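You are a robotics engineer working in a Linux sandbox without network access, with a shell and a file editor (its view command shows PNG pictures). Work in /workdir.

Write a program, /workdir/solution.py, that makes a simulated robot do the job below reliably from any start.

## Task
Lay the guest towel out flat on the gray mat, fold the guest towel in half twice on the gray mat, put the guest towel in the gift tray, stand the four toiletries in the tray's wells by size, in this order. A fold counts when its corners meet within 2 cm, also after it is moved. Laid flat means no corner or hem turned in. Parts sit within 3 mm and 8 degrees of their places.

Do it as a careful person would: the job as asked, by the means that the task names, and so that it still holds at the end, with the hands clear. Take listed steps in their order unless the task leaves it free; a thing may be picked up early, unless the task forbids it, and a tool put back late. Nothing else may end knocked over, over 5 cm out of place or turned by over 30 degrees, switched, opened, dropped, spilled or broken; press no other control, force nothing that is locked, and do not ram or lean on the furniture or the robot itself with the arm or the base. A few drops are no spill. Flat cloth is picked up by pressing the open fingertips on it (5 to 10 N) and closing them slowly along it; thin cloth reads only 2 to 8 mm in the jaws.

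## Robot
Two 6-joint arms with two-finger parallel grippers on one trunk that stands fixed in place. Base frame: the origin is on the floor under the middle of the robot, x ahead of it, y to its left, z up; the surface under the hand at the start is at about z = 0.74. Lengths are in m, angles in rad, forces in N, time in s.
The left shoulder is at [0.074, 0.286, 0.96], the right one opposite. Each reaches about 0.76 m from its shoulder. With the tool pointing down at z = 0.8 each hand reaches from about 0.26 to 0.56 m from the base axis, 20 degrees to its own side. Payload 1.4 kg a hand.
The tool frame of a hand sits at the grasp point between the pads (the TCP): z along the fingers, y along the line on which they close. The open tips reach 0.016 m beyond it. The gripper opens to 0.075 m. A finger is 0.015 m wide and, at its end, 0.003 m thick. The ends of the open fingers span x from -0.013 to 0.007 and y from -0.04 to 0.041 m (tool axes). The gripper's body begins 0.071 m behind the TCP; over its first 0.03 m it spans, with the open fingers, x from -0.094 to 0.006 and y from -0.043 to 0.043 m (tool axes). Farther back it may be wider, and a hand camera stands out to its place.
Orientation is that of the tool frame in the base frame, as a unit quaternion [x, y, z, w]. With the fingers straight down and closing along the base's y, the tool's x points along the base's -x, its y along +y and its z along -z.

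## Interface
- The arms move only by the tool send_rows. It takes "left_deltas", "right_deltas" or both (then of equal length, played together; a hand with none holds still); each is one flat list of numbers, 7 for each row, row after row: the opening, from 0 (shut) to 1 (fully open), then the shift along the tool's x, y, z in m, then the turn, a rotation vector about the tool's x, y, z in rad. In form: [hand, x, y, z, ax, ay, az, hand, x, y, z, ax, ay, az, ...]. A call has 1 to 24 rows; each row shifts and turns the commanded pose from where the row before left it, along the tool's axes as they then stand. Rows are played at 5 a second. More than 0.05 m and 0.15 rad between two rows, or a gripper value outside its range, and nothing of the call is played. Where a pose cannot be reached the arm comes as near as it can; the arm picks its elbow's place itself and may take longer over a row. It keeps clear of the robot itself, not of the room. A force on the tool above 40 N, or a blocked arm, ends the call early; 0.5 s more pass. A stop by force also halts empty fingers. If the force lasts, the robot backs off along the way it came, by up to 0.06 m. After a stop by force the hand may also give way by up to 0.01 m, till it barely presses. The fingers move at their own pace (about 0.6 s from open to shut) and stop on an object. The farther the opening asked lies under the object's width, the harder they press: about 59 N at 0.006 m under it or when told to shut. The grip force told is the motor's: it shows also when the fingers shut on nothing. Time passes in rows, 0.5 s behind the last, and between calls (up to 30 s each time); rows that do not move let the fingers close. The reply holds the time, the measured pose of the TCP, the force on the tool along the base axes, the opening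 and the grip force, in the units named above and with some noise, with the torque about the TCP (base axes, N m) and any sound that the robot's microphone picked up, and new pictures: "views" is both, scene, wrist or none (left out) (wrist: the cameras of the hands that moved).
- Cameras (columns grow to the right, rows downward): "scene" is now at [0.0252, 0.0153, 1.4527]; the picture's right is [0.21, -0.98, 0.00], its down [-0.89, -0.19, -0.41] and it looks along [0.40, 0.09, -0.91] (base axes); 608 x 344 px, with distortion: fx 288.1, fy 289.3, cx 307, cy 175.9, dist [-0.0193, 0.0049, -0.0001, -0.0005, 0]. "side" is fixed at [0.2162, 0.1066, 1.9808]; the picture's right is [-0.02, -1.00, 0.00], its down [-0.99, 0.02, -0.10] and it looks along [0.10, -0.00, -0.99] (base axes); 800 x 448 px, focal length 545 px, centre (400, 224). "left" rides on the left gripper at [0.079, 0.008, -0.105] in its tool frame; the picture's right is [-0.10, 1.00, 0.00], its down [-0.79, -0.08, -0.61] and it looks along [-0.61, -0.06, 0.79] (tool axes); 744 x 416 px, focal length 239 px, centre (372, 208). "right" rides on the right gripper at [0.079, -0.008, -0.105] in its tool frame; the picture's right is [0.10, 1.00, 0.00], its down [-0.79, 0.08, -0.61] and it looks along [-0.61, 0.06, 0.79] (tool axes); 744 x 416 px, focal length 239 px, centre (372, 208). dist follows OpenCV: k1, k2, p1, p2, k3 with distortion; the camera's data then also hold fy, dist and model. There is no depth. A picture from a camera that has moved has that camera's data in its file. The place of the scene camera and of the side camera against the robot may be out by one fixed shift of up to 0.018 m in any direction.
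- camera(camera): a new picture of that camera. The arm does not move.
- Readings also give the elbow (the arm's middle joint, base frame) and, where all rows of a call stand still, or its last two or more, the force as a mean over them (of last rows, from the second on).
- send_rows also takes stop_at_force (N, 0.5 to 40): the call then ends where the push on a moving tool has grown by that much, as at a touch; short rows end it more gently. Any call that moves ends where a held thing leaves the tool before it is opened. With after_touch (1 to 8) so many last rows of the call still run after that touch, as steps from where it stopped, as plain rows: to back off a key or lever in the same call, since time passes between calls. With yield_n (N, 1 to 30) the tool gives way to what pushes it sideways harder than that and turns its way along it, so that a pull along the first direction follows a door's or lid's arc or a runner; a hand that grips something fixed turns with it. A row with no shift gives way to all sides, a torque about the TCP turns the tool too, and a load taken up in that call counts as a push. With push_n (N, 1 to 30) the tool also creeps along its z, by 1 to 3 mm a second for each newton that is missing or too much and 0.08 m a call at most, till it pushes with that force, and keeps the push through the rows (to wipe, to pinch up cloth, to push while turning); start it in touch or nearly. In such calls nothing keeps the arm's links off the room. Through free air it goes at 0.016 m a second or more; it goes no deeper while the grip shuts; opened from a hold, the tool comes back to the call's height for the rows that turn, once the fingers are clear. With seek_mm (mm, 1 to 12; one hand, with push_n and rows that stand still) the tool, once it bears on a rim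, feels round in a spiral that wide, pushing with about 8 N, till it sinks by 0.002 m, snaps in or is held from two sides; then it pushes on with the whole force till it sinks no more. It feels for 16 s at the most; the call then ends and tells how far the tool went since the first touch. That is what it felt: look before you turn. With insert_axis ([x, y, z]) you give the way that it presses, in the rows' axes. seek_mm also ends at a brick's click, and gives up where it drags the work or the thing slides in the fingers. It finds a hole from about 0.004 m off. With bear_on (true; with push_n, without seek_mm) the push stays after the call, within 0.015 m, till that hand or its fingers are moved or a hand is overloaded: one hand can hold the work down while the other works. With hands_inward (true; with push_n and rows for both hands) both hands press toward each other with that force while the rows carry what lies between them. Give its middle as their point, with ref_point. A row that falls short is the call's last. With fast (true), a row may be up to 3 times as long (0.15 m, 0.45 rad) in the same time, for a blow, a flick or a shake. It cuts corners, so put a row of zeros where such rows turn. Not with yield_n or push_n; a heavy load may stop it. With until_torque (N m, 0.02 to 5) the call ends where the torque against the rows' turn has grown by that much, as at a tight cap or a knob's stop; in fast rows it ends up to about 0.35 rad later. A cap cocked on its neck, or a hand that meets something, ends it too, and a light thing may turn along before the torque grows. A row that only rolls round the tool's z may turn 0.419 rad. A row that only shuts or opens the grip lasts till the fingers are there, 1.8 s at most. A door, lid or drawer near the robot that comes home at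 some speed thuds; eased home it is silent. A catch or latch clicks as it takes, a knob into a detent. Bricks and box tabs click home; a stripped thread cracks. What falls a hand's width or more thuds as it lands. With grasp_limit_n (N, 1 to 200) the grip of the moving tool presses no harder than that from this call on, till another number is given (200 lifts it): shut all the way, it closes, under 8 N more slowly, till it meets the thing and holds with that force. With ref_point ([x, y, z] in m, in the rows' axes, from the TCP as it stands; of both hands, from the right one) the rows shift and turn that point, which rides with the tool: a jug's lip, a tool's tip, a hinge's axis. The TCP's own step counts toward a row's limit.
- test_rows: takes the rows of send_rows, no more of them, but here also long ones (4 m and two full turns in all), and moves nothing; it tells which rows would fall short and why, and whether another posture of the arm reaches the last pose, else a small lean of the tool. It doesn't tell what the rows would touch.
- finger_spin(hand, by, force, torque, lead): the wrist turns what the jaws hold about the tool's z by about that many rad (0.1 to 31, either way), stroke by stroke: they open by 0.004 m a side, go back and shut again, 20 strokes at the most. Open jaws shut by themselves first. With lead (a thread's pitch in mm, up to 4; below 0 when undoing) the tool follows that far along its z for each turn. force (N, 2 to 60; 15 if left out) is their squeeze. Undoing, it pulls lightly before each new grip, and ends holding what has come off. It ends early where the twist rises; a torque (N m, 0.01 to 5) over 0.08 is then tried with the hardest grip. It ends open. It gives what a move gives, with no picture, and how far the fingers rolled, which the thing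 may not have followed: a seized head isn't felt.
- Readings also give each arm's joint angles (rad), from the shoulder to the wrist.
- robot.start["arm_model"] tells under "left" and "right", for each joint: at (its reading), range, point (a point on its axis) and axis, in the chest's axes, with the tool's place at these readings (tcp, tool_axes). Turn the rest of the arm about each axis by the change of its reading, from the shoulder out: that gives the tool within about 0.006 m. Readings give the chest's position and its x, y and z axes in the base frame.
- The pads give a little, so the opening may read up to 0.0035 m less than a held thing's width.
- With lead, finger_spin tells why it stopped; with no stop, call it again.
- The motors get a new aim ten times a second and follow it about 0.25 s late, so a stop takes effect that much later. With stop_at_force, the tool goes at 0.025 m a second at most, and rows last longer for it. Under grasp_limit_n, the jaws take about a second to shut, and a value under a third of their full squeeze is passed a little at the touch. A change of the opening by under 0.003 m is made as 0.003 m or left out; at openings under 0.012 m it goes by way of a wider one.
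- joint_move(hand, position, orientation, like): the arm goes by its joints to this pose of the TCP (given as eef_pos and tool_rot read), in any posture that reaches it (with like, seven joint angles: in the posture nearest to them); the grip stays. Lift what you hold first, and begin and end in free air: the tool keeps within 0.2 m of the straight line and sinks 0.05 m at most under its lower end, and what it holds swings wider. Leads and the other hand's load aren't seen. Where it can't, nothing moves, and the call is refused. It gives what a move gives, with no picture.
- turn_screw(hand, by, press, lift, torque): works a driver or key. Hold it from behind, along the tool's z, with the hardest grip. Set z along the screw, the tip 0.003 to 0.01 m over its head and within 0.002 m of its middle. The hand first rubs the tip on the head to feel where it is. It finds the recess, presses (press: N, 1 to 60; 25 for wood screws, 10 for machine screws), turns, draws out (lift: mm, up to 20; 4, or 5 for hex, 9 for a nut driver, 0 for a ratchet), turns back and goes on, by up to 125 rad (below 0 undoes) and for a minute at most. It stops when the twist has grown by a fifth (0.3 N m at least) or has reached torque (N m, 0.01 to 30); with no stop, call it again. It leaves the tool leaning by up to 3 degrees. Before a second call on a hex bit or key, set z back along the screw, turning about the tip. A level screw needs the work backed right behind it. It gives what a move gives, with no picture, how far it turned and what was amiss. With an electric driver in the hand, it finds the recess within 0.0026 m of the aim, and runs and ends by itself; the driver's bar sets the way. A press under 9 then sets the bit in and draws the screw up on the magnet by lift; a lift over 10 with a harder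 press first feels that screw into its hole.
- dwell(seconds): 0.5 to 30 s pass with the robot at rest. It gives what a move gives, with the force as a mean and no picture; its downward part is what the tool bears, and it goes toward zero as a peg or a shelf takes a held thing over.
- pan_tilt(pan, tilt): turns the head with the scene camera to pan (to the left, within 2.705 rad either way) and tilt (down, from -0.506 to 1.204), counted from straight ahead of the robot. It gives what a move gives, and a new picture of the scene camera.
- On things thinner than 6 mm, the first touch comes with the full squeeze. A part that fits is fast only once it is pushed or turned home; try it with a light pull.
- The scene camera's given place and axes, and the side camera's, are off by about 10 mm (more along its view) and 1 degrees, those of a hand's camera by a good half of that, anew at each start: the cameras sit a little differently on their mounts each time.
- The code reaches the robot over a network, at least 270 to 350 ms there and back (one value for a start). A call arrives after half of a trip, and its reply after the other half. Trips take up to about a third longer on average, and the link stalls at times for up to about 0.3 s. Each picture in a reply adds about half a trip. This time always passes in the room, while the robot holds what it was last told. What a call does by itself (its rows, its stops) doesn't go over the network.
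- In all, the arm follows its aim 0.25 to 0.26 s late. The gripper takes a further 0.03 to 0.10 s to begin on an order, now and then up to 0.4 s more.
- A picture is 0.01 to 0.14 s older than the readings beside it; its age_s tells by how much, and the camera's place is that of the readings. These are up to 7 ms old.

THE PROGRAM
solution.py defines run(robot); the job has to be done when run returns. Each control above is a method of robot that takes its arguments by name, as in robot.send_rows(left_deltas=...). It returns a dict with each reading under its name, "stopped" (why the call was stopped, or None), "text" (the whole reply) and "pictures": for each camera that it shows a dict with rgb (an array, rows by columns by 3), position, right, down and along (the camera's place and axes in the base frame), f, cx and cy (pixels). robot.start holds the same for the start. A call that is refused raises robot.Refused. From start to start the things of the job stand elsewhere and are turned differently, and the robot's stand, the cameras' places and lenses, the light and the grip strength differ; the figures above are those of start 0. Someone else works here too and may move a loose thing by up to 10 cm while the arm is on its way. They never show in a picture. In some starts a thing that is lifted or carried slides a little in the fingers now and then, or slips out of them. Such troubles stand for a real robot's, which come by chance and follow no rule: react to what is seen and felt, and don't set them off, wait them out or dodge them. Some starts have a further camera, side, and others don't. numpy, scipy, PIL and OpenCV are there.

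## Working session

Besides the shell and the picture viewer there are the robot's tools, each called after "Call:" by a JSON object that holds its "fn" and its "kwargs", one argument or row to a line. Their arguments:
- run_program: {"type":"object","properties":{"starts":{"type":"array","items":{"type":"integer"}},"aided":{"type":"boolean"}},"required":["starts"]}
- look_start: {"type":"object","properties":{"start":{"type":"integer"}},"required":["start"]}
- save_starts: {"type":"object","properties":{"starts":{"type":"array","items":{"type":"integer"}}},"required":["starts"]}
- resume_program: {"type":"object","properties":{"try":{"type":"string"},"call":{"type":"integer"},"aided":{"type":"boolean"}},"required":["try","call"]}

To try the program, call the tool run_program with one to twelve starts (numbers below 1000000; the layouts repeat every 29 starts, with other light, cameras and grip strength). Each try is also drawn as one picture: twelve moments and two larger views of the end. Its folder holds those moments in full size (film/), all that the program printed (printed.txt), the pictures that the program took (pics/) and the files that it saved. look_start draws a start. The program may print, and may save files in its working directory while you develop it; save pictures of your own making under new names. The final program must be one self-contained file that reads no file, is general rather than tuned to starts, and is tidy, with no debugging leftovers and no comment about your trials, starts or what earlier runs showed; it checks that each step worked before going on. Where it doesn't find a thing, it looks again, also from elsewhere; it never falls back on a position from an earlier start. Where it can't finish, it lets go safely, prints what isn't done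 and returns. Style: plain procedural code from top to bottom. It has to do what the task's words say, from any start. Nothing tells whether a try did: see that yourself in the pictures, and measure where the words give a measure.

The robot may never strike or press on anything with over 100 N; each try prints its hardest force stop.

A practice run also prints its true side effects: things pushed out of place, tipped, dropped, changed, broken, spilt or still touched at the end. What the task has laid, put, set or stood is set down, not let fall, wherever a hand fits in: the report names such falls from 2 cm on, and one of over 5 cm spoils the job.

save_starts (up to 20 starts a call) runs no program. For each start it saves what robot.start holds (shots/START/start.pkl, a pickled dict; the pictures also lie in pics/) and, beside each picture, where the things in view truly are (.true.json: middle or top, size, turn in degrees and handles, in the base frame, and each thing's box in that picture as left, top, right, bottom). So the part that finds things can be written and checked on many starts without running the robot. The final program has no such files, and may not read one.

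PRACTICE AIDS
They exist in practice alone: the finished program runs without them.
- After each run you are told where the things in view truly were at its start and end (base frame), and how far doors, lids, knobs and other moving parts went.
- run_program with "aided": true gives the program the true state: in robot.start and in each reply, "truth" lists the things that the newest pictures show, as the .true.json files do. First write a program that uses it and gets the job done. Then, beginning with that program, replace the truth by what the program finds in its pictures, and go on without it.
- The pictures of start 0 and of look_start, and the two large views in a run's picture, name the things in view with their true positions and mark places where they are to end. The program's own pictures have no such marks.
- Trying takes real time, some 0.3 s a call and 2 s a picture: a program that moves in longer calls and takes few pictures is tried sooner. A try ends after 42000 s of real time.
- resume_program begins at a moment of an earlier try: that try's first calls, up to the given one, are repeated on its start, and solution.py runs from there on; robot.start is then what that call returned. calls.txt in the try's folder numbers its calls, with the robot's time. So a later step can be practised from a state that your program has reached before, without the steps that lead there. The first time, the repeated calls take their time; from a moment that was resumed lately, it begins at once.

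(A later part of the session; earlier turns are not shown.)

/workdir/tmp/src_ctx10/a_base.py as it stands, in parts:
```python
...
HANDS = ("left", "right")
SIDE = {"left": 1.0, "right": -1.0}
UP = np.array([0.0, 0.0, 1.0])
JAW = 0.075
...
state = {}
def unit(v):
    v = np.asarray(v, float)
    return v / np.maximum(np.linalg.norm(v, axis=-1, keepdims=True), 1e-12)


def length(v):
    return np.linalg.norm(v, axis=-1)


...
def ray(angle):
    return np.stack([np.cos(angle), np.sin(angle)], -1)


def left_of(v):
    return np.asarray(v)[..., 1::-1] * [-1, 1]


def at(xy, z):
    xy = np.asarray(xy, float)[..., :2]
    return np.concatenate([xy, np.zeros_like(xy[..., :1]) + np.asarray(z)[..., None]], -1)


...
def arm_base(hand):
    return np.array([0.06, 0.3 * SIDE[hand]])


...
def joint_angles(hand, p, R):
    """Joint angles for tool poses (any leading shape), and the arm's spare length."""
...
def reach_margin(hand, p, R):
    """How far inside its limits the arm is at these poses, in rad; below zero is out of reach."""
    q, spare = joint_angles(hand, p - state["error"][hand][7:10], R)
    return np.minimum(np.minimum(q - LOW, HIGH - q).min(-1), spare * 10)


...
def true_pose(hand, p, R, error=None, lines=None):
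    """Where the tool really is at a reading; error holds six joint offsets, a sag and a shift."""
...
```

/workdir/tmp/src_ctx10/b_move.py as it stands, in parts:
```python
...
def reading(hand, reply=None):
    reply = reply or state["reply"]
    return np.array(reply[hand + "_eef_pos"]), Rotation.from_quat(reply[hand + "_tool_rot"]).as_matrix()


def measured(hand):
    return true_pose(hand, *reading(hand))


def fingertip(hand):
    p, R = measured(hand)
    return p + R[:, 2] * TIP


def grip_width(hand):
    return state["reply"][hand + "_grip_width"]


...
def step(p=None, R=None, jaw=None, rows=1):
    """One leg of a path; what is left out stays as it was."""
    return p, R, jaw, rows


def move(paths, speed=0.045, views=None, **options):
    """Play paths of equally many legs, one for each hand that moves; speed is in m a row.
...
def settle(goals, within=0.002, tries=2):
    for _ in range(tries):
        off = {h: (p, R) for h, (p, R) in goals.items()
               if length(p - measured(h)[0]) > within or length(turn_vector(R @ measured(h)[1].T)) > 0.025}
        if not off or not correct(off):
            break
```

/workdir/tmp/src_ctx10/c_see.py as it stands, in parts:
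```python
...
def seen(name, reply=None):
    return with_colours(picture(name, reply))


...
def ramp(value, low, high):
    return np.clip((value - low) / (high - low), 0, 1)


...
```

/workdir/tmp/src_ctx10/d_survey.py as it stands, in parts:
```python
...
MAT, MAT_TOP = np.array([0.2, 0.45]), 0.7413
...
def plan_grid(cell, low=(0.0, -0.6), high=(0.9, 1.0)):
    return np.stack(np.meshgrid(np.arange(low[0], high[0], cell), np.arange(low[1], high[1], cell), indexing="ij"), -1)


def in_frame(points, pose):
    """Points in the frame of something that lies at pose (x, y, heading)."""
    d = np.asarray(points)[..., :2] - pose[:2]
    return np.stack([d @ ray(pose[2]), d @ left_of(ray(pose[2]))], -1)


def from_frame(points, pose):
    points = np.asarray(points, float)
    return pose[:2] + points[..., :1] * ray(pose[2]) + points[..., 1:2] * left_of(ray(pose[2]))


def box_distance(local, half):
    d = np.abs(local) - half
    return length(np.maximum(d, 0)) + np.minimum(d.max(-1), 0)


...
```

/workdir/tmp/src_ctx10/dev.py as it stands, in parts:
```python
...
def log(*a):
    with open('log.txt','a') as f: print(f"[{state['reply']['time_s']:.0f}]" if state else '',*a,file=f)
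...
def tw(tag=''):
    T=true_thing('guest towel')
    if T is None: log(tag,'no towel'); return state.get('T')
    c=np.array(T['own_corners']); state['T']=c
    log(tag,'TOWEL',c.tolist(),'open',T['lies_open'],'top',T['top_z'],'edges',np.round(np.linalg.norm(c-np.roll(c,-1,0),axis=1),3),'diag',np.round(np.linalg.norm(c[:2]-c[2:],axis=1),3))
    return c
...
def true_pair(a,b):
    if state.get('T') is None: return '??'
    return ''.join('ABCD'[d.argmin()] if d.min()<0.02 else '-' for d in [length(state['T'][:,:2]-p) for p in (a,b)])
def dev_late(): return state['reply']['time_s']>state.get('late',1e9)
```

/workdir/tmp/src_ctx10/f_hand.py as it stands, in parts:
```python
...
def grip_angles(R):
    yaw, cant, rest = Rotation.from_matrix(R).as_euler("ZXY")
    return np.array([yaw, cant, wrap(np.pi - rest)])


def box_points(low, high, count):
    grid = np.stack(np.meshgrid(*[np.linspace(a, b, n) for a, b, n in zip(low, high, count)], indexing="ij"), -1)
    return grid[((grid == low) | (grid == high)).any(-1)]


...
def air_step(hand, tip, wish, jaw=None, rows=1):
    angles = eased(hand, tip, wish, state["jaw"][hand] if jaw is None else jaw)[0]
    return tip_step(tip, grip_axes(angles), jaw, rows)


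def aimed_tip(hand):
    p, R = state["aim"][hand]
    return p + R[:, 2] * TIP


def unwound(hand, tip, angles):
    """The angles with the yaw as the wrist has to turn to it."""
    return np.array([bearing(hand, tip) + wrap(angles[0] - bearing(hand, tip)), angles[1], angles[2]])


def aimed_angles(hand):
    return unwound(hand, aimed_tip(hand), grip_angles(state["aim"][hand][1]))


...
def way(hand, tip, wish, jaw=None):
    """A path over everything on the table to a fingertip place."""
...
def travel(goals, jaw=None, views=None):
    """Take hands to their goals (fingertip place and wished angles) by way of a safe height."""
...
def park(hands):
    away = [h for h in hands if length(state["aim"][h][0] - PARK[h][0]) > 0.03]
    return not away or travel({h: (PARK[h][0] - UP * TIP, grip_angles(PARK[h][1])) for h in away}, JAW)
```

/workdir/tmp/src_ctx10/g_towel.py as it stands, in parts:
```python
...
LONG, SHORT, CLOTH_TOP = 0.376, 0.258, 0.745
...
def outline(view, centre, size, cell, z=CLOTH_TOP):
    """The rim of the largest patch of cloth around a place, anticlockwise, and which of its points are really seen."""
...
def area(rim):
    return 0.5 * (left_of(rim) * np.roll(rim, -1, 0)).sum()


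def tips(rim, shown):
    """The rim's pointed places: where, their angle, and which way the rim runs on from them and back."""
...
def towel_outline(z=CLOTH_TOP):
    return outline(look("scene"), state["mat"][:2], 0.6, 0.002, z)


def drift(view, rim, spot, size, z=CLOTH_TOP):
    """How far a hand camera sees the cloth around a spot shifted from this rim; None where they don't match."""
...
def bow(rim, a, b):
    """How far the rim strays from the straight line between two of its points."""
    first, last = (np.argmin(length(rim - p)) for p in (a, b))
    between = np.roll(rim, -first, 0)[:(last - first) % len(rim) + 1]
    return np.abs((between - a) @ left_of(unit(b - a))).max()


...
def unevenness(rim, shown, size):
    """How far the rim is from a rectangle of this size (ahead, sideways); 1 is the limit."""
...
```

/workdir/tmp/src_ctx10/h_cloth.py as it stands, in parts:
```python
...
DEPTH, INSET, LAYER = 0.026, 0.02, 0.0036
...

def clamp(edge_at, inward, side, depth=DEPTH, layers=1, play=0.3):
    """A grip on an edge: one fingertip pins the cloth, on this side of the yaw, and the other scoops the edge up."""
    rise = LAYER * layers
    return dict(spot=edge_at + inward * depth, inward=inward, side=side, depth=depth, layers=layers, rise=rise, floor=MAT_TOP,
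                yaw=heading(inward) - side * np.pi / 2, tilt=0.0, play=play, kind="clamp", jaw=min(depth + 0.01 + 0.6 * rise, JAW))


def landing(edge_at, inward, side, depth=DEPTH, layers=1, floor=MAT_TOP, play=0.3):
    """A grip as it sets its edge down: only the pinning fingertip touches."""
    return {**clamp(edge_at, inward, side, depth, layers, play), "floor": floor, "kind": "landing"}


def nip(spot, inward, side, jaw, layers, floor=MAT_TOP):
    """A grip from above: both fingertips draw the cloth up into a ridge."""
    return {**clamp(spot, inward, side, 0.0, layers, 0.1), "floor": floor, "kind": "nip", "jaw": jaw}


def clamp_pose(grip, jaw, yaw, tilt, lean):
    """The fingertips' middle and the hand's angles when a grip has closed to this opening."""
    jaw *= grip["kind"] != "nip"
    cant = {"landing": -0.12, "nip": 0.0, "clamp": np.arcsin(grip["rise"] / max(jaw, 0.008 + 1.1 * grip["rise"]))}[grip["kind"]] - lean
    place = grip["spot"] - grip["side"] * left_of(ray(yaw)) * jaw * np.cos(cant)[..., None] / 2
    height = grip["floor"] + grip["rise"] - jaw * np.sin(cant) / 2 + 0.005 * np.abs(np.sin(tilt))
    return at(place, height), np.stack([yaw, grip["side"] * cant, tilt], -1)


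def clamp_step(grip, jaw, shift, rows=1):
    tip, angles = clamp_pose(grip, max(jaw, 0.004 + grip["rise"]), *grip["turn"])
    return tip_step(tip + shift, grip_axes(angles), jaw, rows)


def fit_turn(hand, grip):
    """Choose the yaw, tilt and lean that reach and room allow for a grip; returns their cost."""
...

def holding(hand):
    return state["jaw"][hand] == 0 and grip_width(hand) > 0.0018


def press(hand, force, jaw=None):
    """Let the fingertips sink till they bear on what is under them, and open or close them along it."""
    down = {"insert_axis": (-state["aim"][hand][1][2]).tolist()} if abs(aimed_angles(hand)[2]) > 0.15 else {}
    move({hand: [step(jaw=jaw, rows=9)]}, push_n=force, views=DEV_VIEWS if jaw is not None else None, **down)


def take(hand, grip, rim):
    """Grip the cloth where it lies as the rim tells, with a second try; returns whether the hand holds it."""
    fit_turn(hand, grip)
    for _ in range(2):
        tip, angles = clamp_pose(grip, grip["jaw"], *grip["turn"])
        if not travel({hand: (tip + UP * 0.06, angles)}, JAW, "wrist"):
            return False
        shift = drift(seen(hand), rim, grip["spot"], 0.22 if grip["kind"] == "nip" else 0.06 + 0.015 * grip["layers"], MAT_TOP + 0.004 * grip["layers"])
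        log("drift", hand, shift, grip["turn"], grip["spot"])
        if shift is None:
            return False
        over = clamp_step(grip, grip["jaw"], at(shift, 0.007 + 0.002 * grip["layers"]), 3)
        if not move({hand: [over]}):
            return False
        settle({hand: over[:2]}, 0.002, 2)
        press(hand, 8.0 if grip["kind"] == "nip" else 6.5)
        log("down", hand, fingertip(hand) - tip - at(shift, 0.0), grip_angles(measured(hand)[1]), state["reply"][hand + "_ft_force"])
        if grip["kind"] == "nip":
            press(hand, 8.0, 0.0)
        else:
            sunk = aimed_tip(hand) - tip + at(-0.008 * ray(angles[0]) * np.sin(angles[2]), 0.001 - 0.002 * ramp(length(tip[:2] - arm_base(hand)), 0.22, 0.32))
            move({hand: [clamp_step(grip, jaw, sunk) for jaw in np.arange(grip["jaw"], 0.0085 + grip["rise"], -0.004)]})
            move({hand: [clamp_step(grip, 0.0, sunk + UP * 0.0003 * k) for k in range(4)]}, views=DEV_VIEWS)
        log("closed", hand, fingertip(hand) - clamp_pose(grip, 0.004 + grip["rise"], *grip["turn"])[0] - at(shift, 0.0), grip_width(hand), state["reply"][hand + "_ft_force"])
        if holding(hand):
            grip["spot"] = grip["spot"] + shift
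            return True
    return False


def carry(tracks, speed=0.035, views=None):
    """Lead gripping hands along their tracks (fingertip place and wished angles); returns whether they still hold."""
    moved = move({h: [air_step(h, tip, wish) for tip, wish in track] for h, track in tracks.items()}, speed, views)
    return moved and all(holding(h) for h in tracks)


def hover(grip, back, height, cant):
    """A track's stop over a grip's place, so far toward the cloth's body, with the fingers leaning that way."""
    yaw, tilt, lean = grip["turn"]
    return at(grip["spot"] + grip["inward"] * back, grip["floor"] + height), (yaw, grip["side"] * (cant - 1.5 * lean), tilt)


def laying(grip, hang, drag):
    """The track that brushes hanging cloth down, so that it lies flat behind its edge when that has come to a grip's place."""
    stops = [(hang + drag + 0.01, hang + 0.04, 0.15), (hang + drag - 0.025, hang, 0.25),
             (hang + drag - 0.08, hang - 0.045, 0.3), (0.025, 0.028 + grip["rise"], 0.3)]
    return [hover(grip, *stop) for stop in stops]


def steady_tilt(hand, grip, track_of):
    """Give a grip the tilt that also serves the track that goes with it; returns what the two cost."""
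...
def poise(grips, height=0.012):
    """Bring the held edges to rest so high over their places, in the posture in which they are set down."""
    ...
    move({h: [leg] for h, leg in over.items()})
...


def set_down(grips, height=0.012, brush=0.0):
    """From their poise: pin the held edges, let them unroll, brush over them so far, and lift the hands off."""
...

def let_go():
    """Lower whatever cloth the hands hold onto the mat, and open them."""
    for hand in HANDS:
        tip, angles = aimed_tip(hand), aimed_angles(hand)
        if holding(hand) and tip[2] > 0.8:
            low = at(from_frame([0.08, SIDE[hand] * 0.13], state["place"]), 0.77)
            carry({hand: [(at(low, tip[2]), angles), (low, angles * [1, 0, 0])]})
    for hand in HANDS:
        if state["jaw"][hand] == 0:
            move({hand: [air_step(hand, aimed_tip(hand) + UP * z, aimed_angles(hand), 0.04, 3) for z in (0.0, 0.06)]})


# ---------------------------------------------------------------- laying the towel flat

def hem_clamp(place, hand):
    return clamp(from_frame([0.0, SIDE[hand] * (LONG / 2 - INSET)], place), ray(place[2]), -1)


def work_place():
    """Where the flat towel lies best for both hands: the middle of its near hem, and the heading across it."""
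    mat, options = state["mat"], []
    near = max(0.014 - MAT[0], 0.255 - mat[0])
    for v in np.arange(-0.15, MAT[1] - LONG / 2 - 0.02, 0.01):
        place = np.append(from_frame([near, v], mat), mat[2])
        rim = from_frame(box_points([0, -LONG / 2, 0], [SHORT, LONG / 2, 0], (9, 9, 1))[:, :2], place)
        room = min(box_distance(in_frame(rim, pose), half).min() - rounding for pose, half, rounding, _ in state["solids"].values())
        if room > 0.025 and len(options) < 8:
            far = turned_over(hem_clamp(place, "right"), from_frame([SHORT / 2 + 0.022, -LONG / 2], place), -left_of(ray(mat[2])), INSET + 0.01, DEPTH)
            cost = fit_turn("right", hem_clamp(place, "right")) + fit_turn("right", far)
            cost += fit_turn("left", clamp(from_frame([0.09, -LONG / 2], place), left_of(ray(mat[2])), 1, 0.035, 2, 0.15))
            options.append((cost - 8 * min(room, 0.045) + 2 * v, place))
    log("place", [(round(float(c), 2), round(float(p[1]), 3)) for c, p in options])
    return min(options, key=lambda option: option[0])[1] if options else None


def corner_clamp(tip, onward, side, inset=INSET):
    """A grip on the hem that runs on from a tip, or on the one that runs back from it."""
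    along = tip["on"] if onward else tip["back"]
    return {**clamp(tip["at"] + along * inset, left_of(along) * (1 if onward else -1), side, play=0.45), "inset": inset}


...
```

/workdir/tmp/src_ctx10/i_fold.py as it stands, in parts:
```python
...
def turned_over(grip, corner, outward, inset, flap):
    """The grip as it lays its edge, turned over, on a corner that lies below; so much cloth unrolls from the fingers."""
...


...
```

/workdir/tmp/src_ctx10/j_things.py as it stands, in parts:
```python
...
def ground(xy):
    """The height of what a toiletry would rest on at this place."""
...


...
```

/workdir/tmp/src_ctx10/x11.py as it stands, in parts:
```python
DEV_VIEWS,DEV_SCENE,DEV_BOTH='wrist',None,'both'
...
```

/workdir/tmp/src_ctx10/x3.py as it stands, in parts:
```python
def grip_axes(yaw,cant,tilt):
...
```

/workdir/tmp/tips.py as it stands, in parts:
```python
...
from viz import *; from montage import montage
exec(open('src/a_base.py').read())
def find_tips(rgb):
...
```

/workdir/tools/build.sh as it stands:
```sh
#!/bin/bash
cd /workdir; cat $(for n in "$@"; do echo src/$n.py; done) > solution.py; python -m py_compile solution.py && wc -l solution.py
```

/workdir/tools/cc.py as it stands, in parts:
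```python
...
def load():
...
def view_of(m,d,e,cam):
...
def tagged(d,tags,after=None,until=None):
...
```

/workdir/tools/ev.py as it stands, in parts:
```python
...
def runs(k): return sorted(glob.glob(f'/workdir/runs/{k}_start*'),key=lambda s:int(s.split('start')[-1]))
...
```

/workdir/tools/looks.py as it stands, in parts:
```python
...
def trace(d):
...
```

```bash
cd /workdir; sed -n 95,139p src/j_things.py; sed -n 1,75p src/k_wells.py; sed -n 290,340p src/k_wells.py
```

```text
    """The foot and axes of a toiletry that stands or lies around a place, or None."""
    radius, height = TOILETRIES[name][::4]
    own = (own_colour(view, name) * ~view["hidden"]).astype(np.float32)
    grid = plan_grid(0.004, middle - size, middle + size)
    blobs = ndimage.gaussian_filter(sample(own, project(view, at(grid, RIM))), 2)
    peaks = (blobs == ndimage.maximum_filter(blobs, 11)) & (blobs > 0.05)
    best = 0.4, None
    for spot in grid[peaks][np.argsort(-blobs[peaks])[:3]]:
        pixel = project(view, at(spot, RIM))
        reach = int(0.06 * view["f"][0] / max((at(spot, RIM) - view["p"]) @ view["R"][:, 2], 0.08))

        def patch(image, times):
            return cv2.getRectSubPix(image.astype(np.float32), (2 * times * reach + 1,) * 2, tuple(np.round(pixel)))
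        layers = [patch(image, 2) for image in (own, own, view["light"])]
        for axis in (UP, *at(ray(np.arange(24) * np.pi / 12), 0.0)):
            axes, level = upright(axis), ground(spot) + (height / 2 if axis[2] else radius)
            centre = on_level(view, np.round(pixel), level)
            body, cap = (patch(part, 1) > 0.5 for part in thing_pixels(view, name, centre - axis * height / 2, axes))
            coloured = {"pot": cap, "balm": body | cap}.get(name, body)
            contrast = (share(cap) - share(body)) * min(cap.sum(), body.sum(), 1)
            inside, around, shade = (cv2.filter2D(layer, -1, weights.astype(np.float32))[reach:-reach, reach:-reach]
                                     for layer, weights in zip(layers, (coloured, grown(body | cap, reach // 3), contrast)))
            fits = inside / (0.3 * coloured.sum() + 0.7 * around + 1)
            score = fits * (1 + 0.4 * np.clip(shade, -1, 1)) * (1 + 0.15 * axis[2])
            if score.max() > best[0]:
                shift = np.array(np.unravel_index(score.argmax(), score.shape))[::-1] - reach
                best = score.max(), (on_level(view, np.round(pixel) + shift, level) - axis * height / 2, axes)
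    state['score']=best[0]
    return best[1]


def note_thing(name, foot, axes):
    """Keep a toiletry's pose, and the room that it takes."""
    radius, height = TOILETRIES[name][::4]
    axis = axes[:, 2]
    middle, flat = foot + axis * height / 2, length(axis[:2])
    state["things"][name] = foot, axes
    state["solids"][name] = (np.append(middle[:2], heading(axis)), np.array([height / 2 * flat, 0.0]), radius,
                             middle[2] + height / 2 * abs(axis[2]) + radius * flat)


def without_things(view, names):
    """The picture with these toiletries blanked out."""
    parts = [part for name in names for part in thing_pixels(view, name, *state["things"][name])]
    return {**view, "hidden": view["hidden"] | grown(np.any(parts, 0), 2)} if parts else view


# ---------------------------------------------------------------- standing the toiletries in their wells

SPINS = np.arange(24) * np.pi / 12
GRIP_FORCE = 40.0
NUDGES = np.array([[0, 0], [1, 0], [-1, 0], [0, 1], [0, -1]]) * 0.002


def note_tray(pose):
    state["tray"] = pose
    state["solids"].update(tray_solids(pose))
    if "towel" in state["solids"]:
        state["solids"]["towel"] = np.append(from_frame(COMPARTMENT, pose), pose[2]), np.array([0.06, 0.09]), 0.0, 0.795


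def well(name, tray=None):
    return at(from_frame([WELL_LINE, WELLS[name][0]], state["tray"] if tray is None else tray), FLOOR)


def without_load(view):
    """The picture with the towel and the toiletries blanked out."""
    return without_things({**view, "hidden": view["hidden"] | grown(cloth(view) > 0.5, 2)}, state["things"])


def other_views():
    """Pictures of the table from the head and then from the hands, each taken only when it is asked for."""
    park(HANDS)
    yield look("scene")
    for pan in (-0.3, 0.8):
        view = seen("scene", state["robot"].pan_tilt(pan=pan, tilt=1.1))
        state["robot"].pan_tilt(pan=0.3, tilt=1.1)
        yield view
    for hand, x, y in (("right", 0.36, -0.28), ("right", 0.33, -0.05), ("left", 0.33, 0.1), ("left", 0.36, 0.45)):
        travel({hand: ([x, y, 0.97], (bearing(hand, [x, y]), 0.0, 0.3))}, JAW, "wrist")
        view = seen(hand)
        park([hand])
        yield view


def shows(view, name, foot, axes):
    """Whether a picture has a toiletry's colour where it would be at this pose."""
    body, cap = thing_pixels(view, name, foot, axes)
    return own_colour(view, name)[grown(body | cap, 2)].sum() > 0.25 * (cap if name == "pot" else body).sum() > 1


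def take_stock(stood):
    """Note anew where the tray and the toiletries are; returns those of the stood ones that are still in their wells."""
    known, tray = {}, None
    for view in other_views():
        if tray is None:
            tray = tray_near(without_load(view))
            if tray is not None and (length(tray - state["tray"]) > 0.03 or length(tray[:2] - state["tray"][:2]) > 0.008):
                note_tray(tray)
        for name in [name for name in ("pot", "tube", "balm", "vial") if name not in known]:
            pose = (well(name), np.eye(3)) if name in stood else state["things"].get(name)
            if pose is None or not shows(view, name, *pose):
                pose = find_thing(without_things(view, known), name, state["mat"][:2], 0.7)
            if pose is not None:
                known[name] = pose
                note_thing(name, *pose)
        if tray is not None and len(known) == len(TOILETRIES):
            break
    state["things"] = known
    log("stock", tray, [(name, off_truth(name, *pose)) for name, pose in known.items()])
    return {name for name in stood if name in known and length(known[name][0][:2] - well(name)[:2]) < 0.02}


def tray_near(view):
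    """The tray's pose in a picture: near where it was last seen, else anywhere; None if it doesn't show."""
    pose, counts = fit_tray(view, state["tray"], (6, 4, 3, 2))
    return pose if counts[1] > max(0.5 * counts[0], 40) else find_tray(view)


def grasp_pose(name, foot, axes, spin, lean):
    if bottom is None:
        return False
    foot, _, agrees = fit_thing(seen(hand), name, bottom + UP * 0.003, np.eye(3), np.array([0.003, 0.003, 0.006, 0.01, 0.01]))
    log("in well", name, foot - bottom, agrees, truth_in_well(name))
    if agrees < 0.45 or length(foot[:2] - bottom[:2]) > 0.006 or foot[2] - bottom[2] > 0.008:
        return False
    note_thing(name, well(name), np.eye(3))
    return True


def stand_in_well(name):
    """One go at taking a toiletry to its well, or at standing it up if it lies; returns whether it is in its well."""
    plan = approach(name)
    if plan is None:
        return False
    hand, goal, grasp = plan
    if length(state["things"][name][0][:2] - well(name)[:2]) < 0.02 and in_well(hand, name):
        return True
    spot = goal if state["things"][name][1][2, 2] < 0.5 else None
    held = pick(hand, name, *grasp)
    held = held and in_hand(hand, name, held)
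    down = held and set_upright(hand, name, held, spot)
    if not down and grip_width(hand) > TOILETRIES[name][0]:
        held = held and in_hand(hand, name, held)
        if held:
            spot = min(free_spots(name), key=lambda spot: best_spin(hand, name, spot, np.eye(3), held_lean(held), 0.012)[1])
        if not held or not set_upright(hand, name, held, spot):
            move({hand: [step(rows=24)]}, push_n=3.0, insert_axis=(-state["aim"][hand][1][2]).tolist())
    release(hand, name)
    if down and spot is None and in_well(hand, name):
        return True
    close_look(hand, name)
    return False


def stand_toiletries():
    """Stand each toiletry in its well, the widest first; returns the names of those that aren't there in the end."""
    goes, stood = dict.fromkeys(TOILETRIES, 0), set()
    while True:
        stood = take_stock(stood)
        to_do = [name for name in TOILETRIES if name in state["things"] and name not in stood and goes[name] < 6]
        if not to_do:
            return [name for name in TOILETRIES if name not in stood]
        for name in to_do:
            if dev_late(): return to_do
            goes[name] += 1
            if not stand_in_well(name):
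                log("AGAIN", name)
                break
            log("DONE", name)
            stood.add(name)
```

```bash
cd /workdir; cp -r src tmp/src_ctx10; cat > tmp/sg.py <<'E'
import sys; sys.path.insert(0,'/workdir/tools')
from cc import *
m=load(); m.state['error']={h:np.zeros(13) for h in m.HANDS}
for h in m.HANDS:
    p=np.array([0.4,0.3*m.SIDE[h],0.85]); R=m.grip_axes([0.3,0.2,0.2]); q=m.joint_angles(h,p,R)[0]
    print(h,[np.round((m.joint_angles(h,*m.true_pose(h,p,R,np.eye(13)[k]*0.01))[0]-q)/0.01,1)[k] for k in range(6)])
tr=trace('/workdir/runs/025_start943'); m.state.update({k:v for k,v in tr[32]['st'].items() if v is not None}); print(m.state['error']['left'])
for n in (32,33,40):
    r=tr[n]['reply']; p,R=m.reading('left',r); print(r['left_joint angles'],m.joint_angles('left',p,R)[0].round(3),m.reach_margin('left',*m.true_pose('left',p,R)), m.grip_angles(R), m.grip_angles(tr[n+1]['aim']['left'][1]))
E
python tmp/sg.py
```

```text
left [np.float64(-1.0), np.float64(1.0), np.float64(1.0), np.float64(1.0), np.float64(-1.0), np.float64(-1.0)]
right [np.float64(1.0), np.float64(1.0), np.float64(1.0), np.float64(1.0), np.float64(1.0), np.float64(1.0)]
[-0.0056 -0.0049 -0.0024 -0.0499 -0.0064  0.0008 -0.0222 -0.013  -0.0017 -0.0023 -0.0154  0.0007 -0.0041]
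[-0.728, 0.71, 0.0, 0.517, 1.524, 1.119, 0.202] [-0.728  0.709  0.52   1.522  1.119  0.203] 0.04756678066193509 [ 0.7539 -0.4916  0.338 ] [ 0.711  -0.4861  0.4217]
[-0.726, 0.716, 0.0, 0.517, 1.539, 1.119, 0.19] [-0.726  0.715  0.518  1.539  1.119  0.191] 0.046952895501194414 [ 0.751  -0.4875  0.3196] [ 0.7084 -0.4819  0.403 ]
[-0.702, 0.693, 0.0, 0.546, 1.536, 1.223, 0.103] [-0.701  0.689  0.555  1.53   1.225  0.106] 0.05626890514104854 [ 0.6763 -0.3605  0.3541] [ 0.6452 -0.3516  0.4324]
```

```bash
cd /workdir; python - <<'E'
import re
def sub(f,a,b):
    s=open(f).read(); assert s.count(a)==1,(f,a,s.count(a)); open(f,'w').write(s.replace(a,b))
sub('src/a_base.py','''    q, spare = joint_angles(hand, p - state["error"][hand][7:10], R)
''','''    q, spare = joint_angles(hand, p - state["error"][hand][7:10], R)
    q -= state["error"][hand][:6] * [-SIDE[hand], 1, 1, 1, -SIDE[hand], -SIDE[hand]]
''')
s=open('src/h_cloth.py').read()
head=s[:s.index('def let_go():')]
head=head.replace('''def clamp(edge_at, inward, side, depth=DEPTH, layers=1, play=0.3):
    """A grip on an edge: one fingertip pins the cloth, on this side of the yaw, and the other scoops the edge up."""
    rise = LAYER * layers
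    return dict(spot=edge_at + inward * depth, inward=inward, side=side, depth=depth, layers=layers, rise=rise, floor=MAT_TOP,
''','''def clamp(edge_at, inward, side, depth=DEPTH, layers=1, play=0.3, floor=MAT_TOP):
    """A grip on an edge: one fingertip pins the cloth, on this side of the yaw, and the other scoops the edge up."""
    rise = LAYER * layers
    return dict(spot=edge_at + inward * depth, inward=inward, side=side, depth=depth, layers=layers, rise=rise, floor=floor,
''')
head=head.replace('''    return {**clamp(edge_at, inward, side, depth, layers, play), "floor": floor, "kind": "landing"}
''','''    return {**clamp(edge_at, inward, side, depth, layers, play, floor), "kind": "landing"}


def peel(edge_at, inward, side, depth, floor, slope):
    """A clamp on the top layer alone, which lies at a floor's height; its scooping finger keeps over the layers below."""
    return {**clamp(edge_at, inward, side, depth, 1, 0.2, floor), "kind": "peel", "slope": slope}
''')
head=head.replace('''{**clamp(spot, inward, side, 0.0, layers, 0.1), "floor": floor, "kind": "nip", "jaw": jaw}''','''{**clamp(spot, inward, side, 0.0, layers, 0.1, floor), "kind": "nip", "jaw": jaw}''')
head=head.replace('''    cant = {"landing": -0.12, "nip": 0.0, "clamp": np.arcsin(grip["rise"] / max(jaw, 0.008 + 1.1 * grip["rise"]))}[grip["kind"]] - lean
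''','''    cant = np.arcsin(grip["rise"] / max(jaw, 0.008 + 1.1 * grip["rise"]))
    cant = {"landing": -0.12, "nip": 0.0, "peel": grip.get("slope")}.get(grip["kind"], cant) - lean
''')
head=head.replace('''def holding(hand):
    return state["jaw"][hand] == 0 and grip_width(hand) > 0.0018
''','''def holding(hand, least=0.0008):
    return state["jaw"][hand] == 0 and grip_width(hand) > least
''')
a=head.index('def take('); b=head.index('def hover(')
head=head[:a]+'''def take(hand, grip, rim):
    """Grip the cloth where it lies as the rim tells, with a second try; returns whether the hand holds it."""
    fit_turn(hand, grip)
    for least in (0.0022, 0.0012):
        tip, angles = clamp_pose(grip, grip["jaw"], *grip["turn"])
        if not travel({hand: (tip + UP * 0.06, angles)}, JAW, "wrist"):
            return False
        top = grip["floor"] + grip["rise"]
        shift = drift(seen(hand), rim, grip["spot"], 0.22 if grip["kind"] == "nip" else 0.06 + 4 * (top - ground(grip["spot"])), top)
        log("drift", hand, shift, grip["turn"], grip["spot"])
        if shift is None:
            return False
        over = clamp_step(grip, grip["jaw"], at(shift, 0.007 + 0.55 * (top - ground(grip["spot"]))), 3)
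        if not move({hand: [over]}):
            return False
        settle({hand: over[:2]}, 0.002, 2)
        press(hand, 8.0 if grip["kind"] == "nip" else 6.5)
        log("down", hand, fingertip(hand) - tip - at(shift, 0.0), grip_angles(measured(hand)[1]), state["reply"][hand + "_ft_force"])
        if grip["kind"] == "nip":
            press(hand, 8.0, 0.0)
        else:
            sunk = aimed_tip(hand) - tip + at(-0.008 * ray(angles[0]) * np.sin(angles[2]), 0.001 - 0.002 * ramp(length(tip[:2] - arm_base(hand)), 0.22, 0.32))
            move({hand: [clamp_step(grip, jaw, sunk) for jaw in np.arange(grip["jaw"], 0.0085 + grip["rise"], -0.004)]})
            move({hand: [clamp_step(grip, 0.0, sunk + UP * 0.0003 * k) for k in range(4)]}, views=DEV_VIEWS)
        if state["jaw"][hand] > 0 or state["reply"][hand + "_finger_force"] < 25:
            move({hand: [step(jaw=0.0), step(rows=2)]})
            log("squeeze", state["reply"][hand + "_finger_force"])
        log("closed", hand, fingertip(hand) - clamp_pose(grip, 0.004 + grip["rise"], *grip["turn"])[0] - at(shift, 0.0), grip_width(hand), state["reply"][hand + "_ft_force"])
        if holding(hand, least):
            grip["spot"] = grip["spot"] + shift
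            return True
        move({hand: [step(jaw=grip["jaw"], rows=4)]})
    return False


def carry(tracks, speed=0.035, views=None):
    """Lead gripping hands along their tracks (fingertip place and wished angles); returns whether they still hold."""
    paths, before = {h: [] for h in tracks}, {h: (aimed_tip(h), aimed_angles(h)) for h in tracks}
    for stops in zip(*tracks.values()):
        after = {h: (tip, unwound(h, tip, wish)) for h, (tip, wish) in zip(tracks, stops)}
        count = 1 + int(max(length(after[h][0] - before[h][0]) for h in tracks) / (2.01 * speed + 0.02))
        for hand in tracks:
            paths[hand] += [air_step(hand, *(a + (b - a) * k / count for a, b in zip(before[hand], after[hand])))
                            for k in range(1, count + 1)]
        before = after
    return move(paths, speed, views) and all(holding(h) for h in tracks)


'''+head[b:]
tail='''def let_go():
    """Trail whatever cloth the hands hold down onto the mat, and open them."""
    held = [h for h in HANDS if holding(h) and aimed_tip(h)[2] > 0.82]
    stops = {h: [(0.14, SIDE[h] * (0.15 if len(held) > 1 else -0.03), 0.95), (0.02, SIDE[h] * 0.15, 0.77)] for h in held}
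    if held:
        carry({h: [(at(from_frame(stop[:2], state["place"]), stop[2]), aimed_angles(h) * [1, 0, 0]) for stop in stops[h]] for h in held})
    for hand in HANDS:
        if state["jaw"][hand] == 0:
            move({hand: [air_step(hand, aimed_tip(hand) + UP * z, aimed_angles(hand), 0.04, 3) for z in (0.0, 0.06)]})


# ---------------------------------------------------------------- laying the towel flat

def room_around(points):
    """How far these places on the mat are from all that stands on it."""
    return np.min([box_distance(in_frame(points, pose), half) - rounding for pose, half, rounding, _ in state["solids"].values()], 0)


def hem_clamp(place, hand):
    return clamp(from_frame([0.0, SIDE[hand] * (LONG / 2 - INSET)], place), ray(place[2]), -1)


def work_place():
    """Where the flat towel lies best for both hands: the middle of its near hem, and the heading across it."""
    mat, options = state["mat"], []
    near = max(0.014 - MAT[0], 0.255 - mat[0])
    for v in np.arange(-0.15, MAT[1] - LONG / 2 - 0.02, 0.01):
        place = np.append(from_frame([near, v], mat), mat[2])
        room = room_around(from_frame(box_points([0, -LONG / 2, 0], [SHORT, LONG / 2, 0], (9, 9, 1))[:, :2], place)).min()
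        if room > 0.025 and len(options) < 8:
            far = turned_over(hem_clamp(place, "right"), from_frame([SHORT / 2 + 0.022, -LONG / 2], place), -left_of(ray(mat[2])), INSET + 0.01, DEPTH)
            cost = fit_turn("right", hem_clamp(place, "right")) + fit_turn("right", far)
            cost += fit_turn("left", clamp(from_frame([0.09, -LONG / 2], place), left_of(ray(mat[2])), 1, 0.035, 2, 0.15))
            options.append((cost - 8 * min(room, 0.045) + 2 * v, place))
    log("place", [(round(float(c), 2), round(float(p[1]), 3)) for c, p in options])
    return min(options, key=lambda option: option[0])[1] if options else None


def corner_clamp(tip, onward, side, inset=INSET):
    """A grip on the hem that runs on from a tip, or on the one that runs back from it."""
    along = tip["on"] if onward else tip["back"]
    return {**clamp(tip["at"] + along * inset, left_of(along) * (1 if onward else -1), side, play=0.45), "inset": inset}


def free_corner(rim, shown):
    """A grip for the left hand on what looks most like a free corner."""
    options = []
    for tip in tips(rim, shown):
        for side in (1, -1):
            grip = corner_clamp(tip, False, side)
            looks = 0.8 * abs(tip["angle"] - 1.57) - 8 * length(tip["at"] - rim.mean(0)) + 3 * tip["at"][0]
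            options.append((looks + 0.3 * fit_turn("left", grip) + 0.3 * (side > 0), grip))
    cost, grip = min(options, key=lambda option: option[0], default=(np.inf, None))
    return grip if cost < 1.5 else None


def anchor_for(middle):
    """Where a swung corner is best put down: well away from the heap, on its near right, and handy for the right hand."""
    place = state["place"]
    spots = from_frame(plan_grid(0.015, (0.0, -LONG / 2 - 0.06), (0.11, 0.0)).reshape(-1, 2), place)
    far, room = length(spots - middle), room_around(spots)
    cost = 6 * np.abs(spots[:, 0] - middle[0] + 0.09) + 30 * np.maximum(0.295 - far, 0) + 1.5 * np.maximum(far - 0.32, 0)
    cost += 15 * np.maximum(0.045 - room, 0) + 10 * (room < 0.025) + 6 * np.maximum(length(spots - arm_base("right")) - 0.54, 0)
    best = np.argsort(cost)[:8]
    cost = cost[best] + [0.6 * fit_turn("right", clamp(spot + [0.0, INSET], ray(place[2]), -1)) for spot in spots[best]]
    return np.append(spots[best[cost.argmin()]], place[2] + 0.2)


def swing(grip, middle, low):
    """Open the heap by the held corner, which ends within the right hand's reach; returns where, or None.

    Low, the corner peels the heap open over its far side; otherwise the towel is hung up and trailed out."""
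    top = from_frame([0.13, LONG / 2 + 0.05], state["place"])
    anchor = anchor_for(middle if low else top)
    end = landing(from_frame([INSET, 0.0], anchor), left_of(ray(anchor[2])), -grip["side"], play=0.9)
    log("anchor", anchor, anchor[:2] - middle, fit_turn("left", end), end["turn"])
    start, first = aimed_tip("left")[:2], aimed_angles("left") * [1, 0, 0]
    last = unwound("left", end["spot"], [end["turn"][0], 0, 0])
    if low:
        out, over = middle[0] + 0.09, min(anchor[1], middle[1] - 0.28)
        stops = [((start + [out, start[1] - 0.03]) / 2, 0.075, 0.2), ([out, start[1] - 0.04], 0.1, 0.4),
                 ([out - 0.01, (start[1] + over) / 2 - 0.03], 0.1, 0.6), ([out - 0.04, over], 0.1, 0.8),
                 (from_frame([0.05, -0.005], anchor), 0.08, 1.0)]
    else:
        stops = [((start + top) / 2, 0.2, 0.3), (top, 0.32, 1.0)]
        stops += [(top + (end["spot"] - top) * run, z, 1.0) for run, z in ((0.05, 0.31), (0.2, 0.26), (0.5, 0.16), (0.8, 0.07))]
    track = [(at(xy, CLOTH_TOP + z), first + (last - first) * turned) for xy, z, turned in [(start, 0.035, 0.0)] + stops]
    if not carry({"left": track + [hover(end, 0.01, 0.025, 0.2)]}, 0.03):
        return None
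    move({"left": [clamp_step(end, 0.0, UP * 0.012, 3)]})
    set_down({"left": end})
    return anchor[:2]


def hem_pairs(rim, shown, corner):
    """Pairs of the rim's tips, in the rim's order, each with a doubt that they end a long hem.

    Where a corner is known to lie, its hems may still be gathered into pleats."""
    found, pairs = tips(rim, shown), []

    def run(a, b):
        return (b["index"] - a["index"]) % len(rim) * 0.002

    def short_hem(a, b):
        square = max(a["angle"], b["angle"]) < 1.95
        return square and 0.2 < length(b["at"] - a["at"]) < SHORT + 0.01 and 0.225 < run(a, b) < SHORT + 0.028 and bow(rim, a["at"], b["at"]) < 0.03
    for a in found:
        for b in found:
            chord = b["at"] - a["at"]
            known = corner is not None and min(length(tip["at"] - corner) for tip in (a, b)) < 0.07
            if 0.13 < length(chord) < LONG + 0.07 and run(a, b) < 0.5 and (known or not short_hem(a, b)):
                beside = any(short_hem(c, a) or short_hem(b, c) for c in found)
                doubt = 4 * sum(max(tip["angle"] - 1.85, 0) for tip in (a, b)) - 0.7 * beside + (-0.5 if known else 0.5 * (corner is not None))
                doubt += (3 if known else 6 if beside else 20) * max(0.3 - run(a, b), 0)
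                doubt += 12 * max(run(a, b) - 0.41, 0) + 15 * max(length(chord) - LONG, 0)
                doubt += 4 * (1 - max(a["on"] @ unit(chord), -b["back"] @ unit(chord)))
                doubt += sum(4 * max(2.1 - c["angle"], 0) for c in found if 0 < run(a, c) < run(a, b))
                pairs.append((doubt, a, b))
    return pairs


def long_hem(rim, shown, corner, far_doubt):
    """Grips for both hands on what looks like the corners of a long hem, or None."""
    pairs = [(doubt + far_doubt * (b["at"][1] > a["at"][1]), a, b) for doubt, a, b in hem_pairs(rim, shown, corner)]
    for doubt, a, b in sorted(pairs, key=lambda pair: pair[0])[:4]:
        near = b["at"][1] < a["at"][1]
        clean = bow(rim, a["at"], b["at"]) < 0.025 and length(a["at"] - b["at"]) > LONG - 0.04
        grips = {}
        for hand, tip in (("right", b if near else a), ("left", a if near else b)):
            inset = 0.045 if clean and (tip["angle"] < 1.62 or hand == "right") else INSET
            grips[hand] = corner_clamp(tip, tip is a, -1 if near else 1, inset)
        cost = sum(fit_turn(h, grip) for h, grip in grips.items())
        log("pair", true_pair(a["at"], b["at"]), round(doubt, 2), round(cost, 2), length(a["at"] - b["at"]), [g["inset"] for g in grips.values()], a["angle"], b["angle"])
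        if doubt < 1.5 and cost < 10:
            return grips
    return None


def take_both(grips, rim):
    """Grip a hem with both hands; the right one first draws its corner out of the left one's way."""
    apart = grips["right"]["spot"] - grips["left"]["spot"]
    if not take("right", grips["right"], rim):
        return False
    if length(apart) < 0.25:
        tip, angles = aimed_tip("right"), aimed_angles("right") * [1, 0, 1]
        aside = tip[:2] + unit(unit(apart) + [0, -1]) * (0.265 - length(apart))
        if not carry({"right": [(tip + UP * 0.04, angles), (at(aside, 0.84), angles)]}, 0.03):
            return False
        rim = towel_outline()[0] if length(apart) < 0.2 else rim
    return rim is not None and take("left", grips["left"], rim)


def spread(held):
    """With a long hem in both hands: hang the towel, draw the hem taut, and lay the towel down toward the robot."""
    place, hang, lifts = state["place"], SHORT - DEPTH, {}
    sideways = {h: SIDE[h] * (LONG / 2 - grip["inset"] - 0.001) for h, grip in held.items()}
    for hand, grip in held.items():
        start, first = aimed_tip(hand), aimed_angles(hand) * [1, 0, 1]
        top, wish = from_frame([0.1, sideways[hand] - SIDE[hand] * 0.018], place), np.array([place[2] + np.pi / 2, 0, first[2]])
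        lifts[hand] = [(at(start[:2] + (top - start[:2]) * run - grip["inward"] * back, max(MAT_TOP + z, start[2])), first + (wish - first) * run)
                       for run, back, z in ((0.0, 0.01, 0.025), (0.4, 0.035, 0.07), (0.8, 0.02, 0.18), (1, 0.0, 0.29), (1, 0.0, 0.29))]
    if not carry(lifts, 0.035, DEV_SCENE):
        return False
    for slack in (0.018, 0.009, 0.0):
        if slack < 0.018:
            move({h: [air_step(h, at(from_frame([0.1, sideways[h] - SIDE[h] * slack], place), lift[-1][0][2]), lift[-1][1], rows=2), step()]
                  for h, lift in lifts.items()})
        lacking = sideways["left"] - sideways["right"] - 2 * slack - length(fingertip("left") - fingertip("right"))
        log("stretch", slack, lacking)
        if lacking > 0.014:
            sideways = {h: sideways[h] - SIDE[h] * (slack + lacking / 2 - 0.003) for h in HANDS}
            break
    tw("hung1")
    grips = {h: landing(from_frame([0.0, sideways[h]], place), ray(place[2]), -1) for h in HANDS}
    for drag in (0.05, 0.035, 0.02, 0.005):
        costs = [steady_tilt(h, grip, lambda grip: laying(grip, hang, drag)) for h, grip in grips.items()]
        if max(costs) < 10:
            break
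    log("spread", lacking, drag, costs, [g["turn"] for g in grips.values()])
    tracks = {h: laying(grip, hang, drag) for h, grip in grips.items()}
    if not carry({h: track[:1] * 4 + track[1:] for h, track in tracks.items()}, 0.028):
        return False
    poise(grips)
    set_down(grips)
    return True


def lay_flat():
    """Open the towel out until it lies flat; returns its rim, or None."""
    spreads, swings, corner = 0, 0, None
    for _ in range(20):
        park(HANDS)
        rim, shown = towel_outline()
        if rim is None:
            continue
        tw("look")
        uneven, opened = unevenness(rim, shown, np.array([SHORT, LONG])), area(rim) / (LONG * SHORT)
        log("uneven", uneven, opened)
        if uneven.max() < 1:
            return rim
        if dev_late(): return None
        promising = opened > 0.68 + 0.04 * spreads or corner is not None
        grips = long_hem(rim, shown, corner, 1.5 if swings == 1 and not spreads else 0.5) if promising and spreads < 4 else None
        if grips:
            done = take_both(grips, rim) and spread(grips)
            spreads, corner = spreads + 1, None if done or spreads else corner
            if not done and holding("left") and not holding("right") and aimed_tip("left")[2] > 0.82:
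                log("LOST")
                move({"right": [step(jaw=0.04)]})
                park(["right"])
                corner, spreads = swing(grips["left"], None if 0 else rim.mean(0), False), 0
        else:
            grip = free_corner(rim, shown)
            corner = swing(grip, rim.mean(0), not swings) if grip and take("left", grip, rim) else None
            done = corner is not None
            spreads, swings = 0, swings + done
        if not done:
            log("MISS")
            let_go()
    return None
'''.replace('None if 0 else ','')
open('src/h_cloth.py','w').write(head+tail)
E
sed -n 75,84p src/j_things.py
cat > tmp/pairs.py <<'E'
import sys; sys.path.insert(0,'/workdir/tools')
from cc import *
m=load()
for R in sys.argv[1].split(','):
  for d in runs(R):
    out=[]; L=open(d+'/log.txt').read(); anchors=[np.array(x.split(),float)[:2] for x in re.findall(r'\] anchor \[(.*?)\]',L)]
    for k,(t,e,c) in enumerate(tagged(d,['look'])):
        if k!=1: continue
        v=view_of(m,d,e,'scene'); m.state['T']=c; rim,shown=m.outline(v,m.state['mat'][:2],0.6,0.002)
        P=sorted([(dd+1.5*(b['at'][1]>a['at'][1]),m.true_pair(a['at'],b['at']),m.length(a['at']-b['at'])) for dd,a,b in m.hem_pairs(rim,shown,anchors[0])])
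        print(d.split('start')[-1],'area %.2f'%(m.area(rim)/m.LONG/m.SHORT),' '.join('%s %.2f(%.2f)'%(p[1],p[0],p[2]) for p in P[:3]))
E
tools/build.sh a_base b_move c_see d_survey e_tray f_hand g_towel h_cloth i_fold j_things k_wells l_main dev x11; python tmp/pairs.py 024,025
```

```text
        mean, shape = best[:5].mean(0), np.linalg.cholesky(1.3 * np.cov(best.T) + 0.05 * shape @ shape.T)
    return feet[0], turned[0], agrees[0]


def ground(xy):
    """The height of what a toiletry would rest on at this place."""
    return max([MAT_TOP] + [top for name, (pose, half, _, top) in state["solids"].items()
                            if name not in TOILETRIES and box_distance(in_frame(xy, pose), half) < 0])


2075 solution.py
350 area 0.65 BC -0.50(0.28) C- 1.91(0.28) AB 2.18(0.20)
381 area 0.69 BC -0.10(0.29) B- 0.89(0.32) B- 1.13(0.32)
412 area 0.71 BC -1.19(0.28) C- 2.27(0.28) -A 2.74(0.24)
443 area 0.74 BC -1.18(0.28) BC 0.93(0.28) -- 2.75(0.26)
474 area 0.59 B- 0.76(0.19) -A 2.58(0.23) B- 2.61(0.32)
507 area 0.72 BC -1.15(0.27) C- 1.73(0.28) -A 2.21(0.24)
539 area 0.64 BC 0.80(0.30) BC 0.80(0.30) BC 0.81(0.30)
570 area 0.61 BC -0.88(0.25) C- 2.02(0.28) -A 2.54(0.23)
602 area 0.58 BC 0.25(0.22) AC 1.80(0.36) AB 2.52(0.19)
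633 area 0.69 BC -0.32(0.33) -C 2.01(0.37) C- 2.14(0.29)
665 area 0.65 BC -1.02(0.27) C- 2.55(0.28) -A 3.09(0.23)
695 area 0.63 B- 1.29(0.24) -A 2.48(0.23) -A 4.76(0.34)
712 area 0.59 BC 0.53(0.25) AC 1.22(0.38) C- 2.18(0.29)
747 area 0.64 BC -0.33(0.23) BC 0.63(0.23) AB 2.27(0.20)
760 area 0.68 BC -1.19(0.31) C- 0.64(0.28) -B 5.96(0.30)
793 area 0.59 B- -0.12(0.22) AB 0.42(0.19) A- 1.54(0.33)
837 area 0.58 AC 0.00(0.32) BC 0.67(0.19) B- 3.32(0.26)
841 area 0.66 BC -1.11(0.28) C- 2.63(0.28) -A 3.14(0.23)
891 area 0.56 AB 0.36(0.20) C- 0.46(0.28) BC 0.46(0.19)
917 area 0.58 BC -0.25(0.16) C- 0.39(0.29) AC 0.47(0.35)
943 area 0.61 BC -0.84(0.30) -C 1.31(0.35) C- 2.11(0.27)
961 area 0.61 BC -1.12(0.25) C- 2.49(0.26) -A 2.79(0.23)
999 area 0.66 BC -1.13(0.28) C- 2.84(0.27) -A 3.20(0.24)
1035 area 0.55 BC 0.10(0.30) C- 1.61(0.29) AB 2.89(0.18)
```

```bash
cd /workdir; cat > tools/sub.py <<'E'
def sub(f,a,b):
    s=open(f).read(); assert s.count(a)==1,(f,a,s.count(a)); open(f,'w').write(s.replace(a,b))
E
python - <<'E'
import sys; sys.path.insert(0,'tools')
from sub import sub
sub('src/h_cloth.py','(-0.5 if known else 0.5 * (corner is not None))','(-0.5 if known else 0.9 * (corner is not None))')
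sub('src/h_cloth.py','''                pairs.append((doubt, a, b))
''','''                bulge = ((a["at"] - np.roll(rim, -a["index"], 0)[:int(run(a, b) / 0.002)]) @ left_of(unit(chord))).max()
                pairs.append((doubt + 25 * max(bulge - 0.05, 0), a, b))
''')
E
tools/build.sh a_base b_move c_see d_survey e_tray f_hand g_towel h_cloth i_fold j_things k_wells l_main dev x11; python tmp/pairs.py 024,025 | cut -c1-60 | paste - -
```

```text
2076 solution.py
350 area 0.65 BC -0.50(0.28) C- 1.91(0.28) AB 2.58(0.20)	381 area 0.69 BC -0.10(0.29) B- 0.89(0.32) B- 1.13(0.32)
412 area 0.71 BC -1.19(0.28) C- 2.27(0.28) -A 3.14(0.24)	443 area 0.74 BC -1.18(0.28) BC 0.93(0.28) -- 2.75(0.26)
474 area 0.59 B- 0.76(0.19) -A 2.98(0.23) -- 4.19(0.22)	507 area 0.72 BC -1.15(0.27) C- 1.73(0.28) B- 2.30(0.30)
539 area 0.64 BC 0.80(0.30) BC 0.80(0.30) BC 0.81(0.30)	570 area 0.61 BC -0.88(0.25) C- 2.02(0.28) -A 2.94(0.23)
602 area 0.58 BC 0.25(0.22) AB 2.92(0.19) C- 2.97(0.27)	633 area 0.69 BC -0.32(0.33) C- 2.14(0.29) -C 2.46(0.37)
665 area 0.65 BC -1.02(0.27) C- 2.55(0.28) -A 3.49(0.23)	695 area 0.63 B- 1.69(0.24) -A 2.88(0.23) -- 5.66(0.21)
712 area 0.59 BC 0.53(0.25) C- 2.18(0.29) AC 2.48(0.38)	747 area 0.64 BC -0.33(0.23) BC 0.63(0.23) AB 2.67(0.20)
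760 area 0.68 BC -1.19(0.31) C- 0.64(0.28) -B 9.29(0.30)	793 area 0.59 B- -0.12(0.22) AB 0.82(0.19) A- 3.16(0.33)
837 area 0.58 BC 0.67(0.19) AC 1.17(0.32) B- 3.72(0.26)	841 area 0.66 BC -1.11(0.28) C- 2.63(0.28) -A 3.54(0.23)
891 area 0.56 BC 0.46(0.19) C- 0.59(0.28) AB 0.76(0.20)	917 area 0.58 BC -0.25(0.16) C- 0.96(0.29) AC 1.73(0.35)
943 area 0.61 BC -0.84(0.30) -C 1.31(0.35) C- 2.11(0.27)	961 area 0.61 BC -1.12(0.25) C- 2.56(0.26) -A 3.19(0.23)
999 area 0.66 BC -1.13(0.28) C- 2.84(0.27) -A 3.60(0.24)	1035 area 0.55 BC 0.10(0.30) C- 1.61(0.29) AB 3.29(0.18)
```

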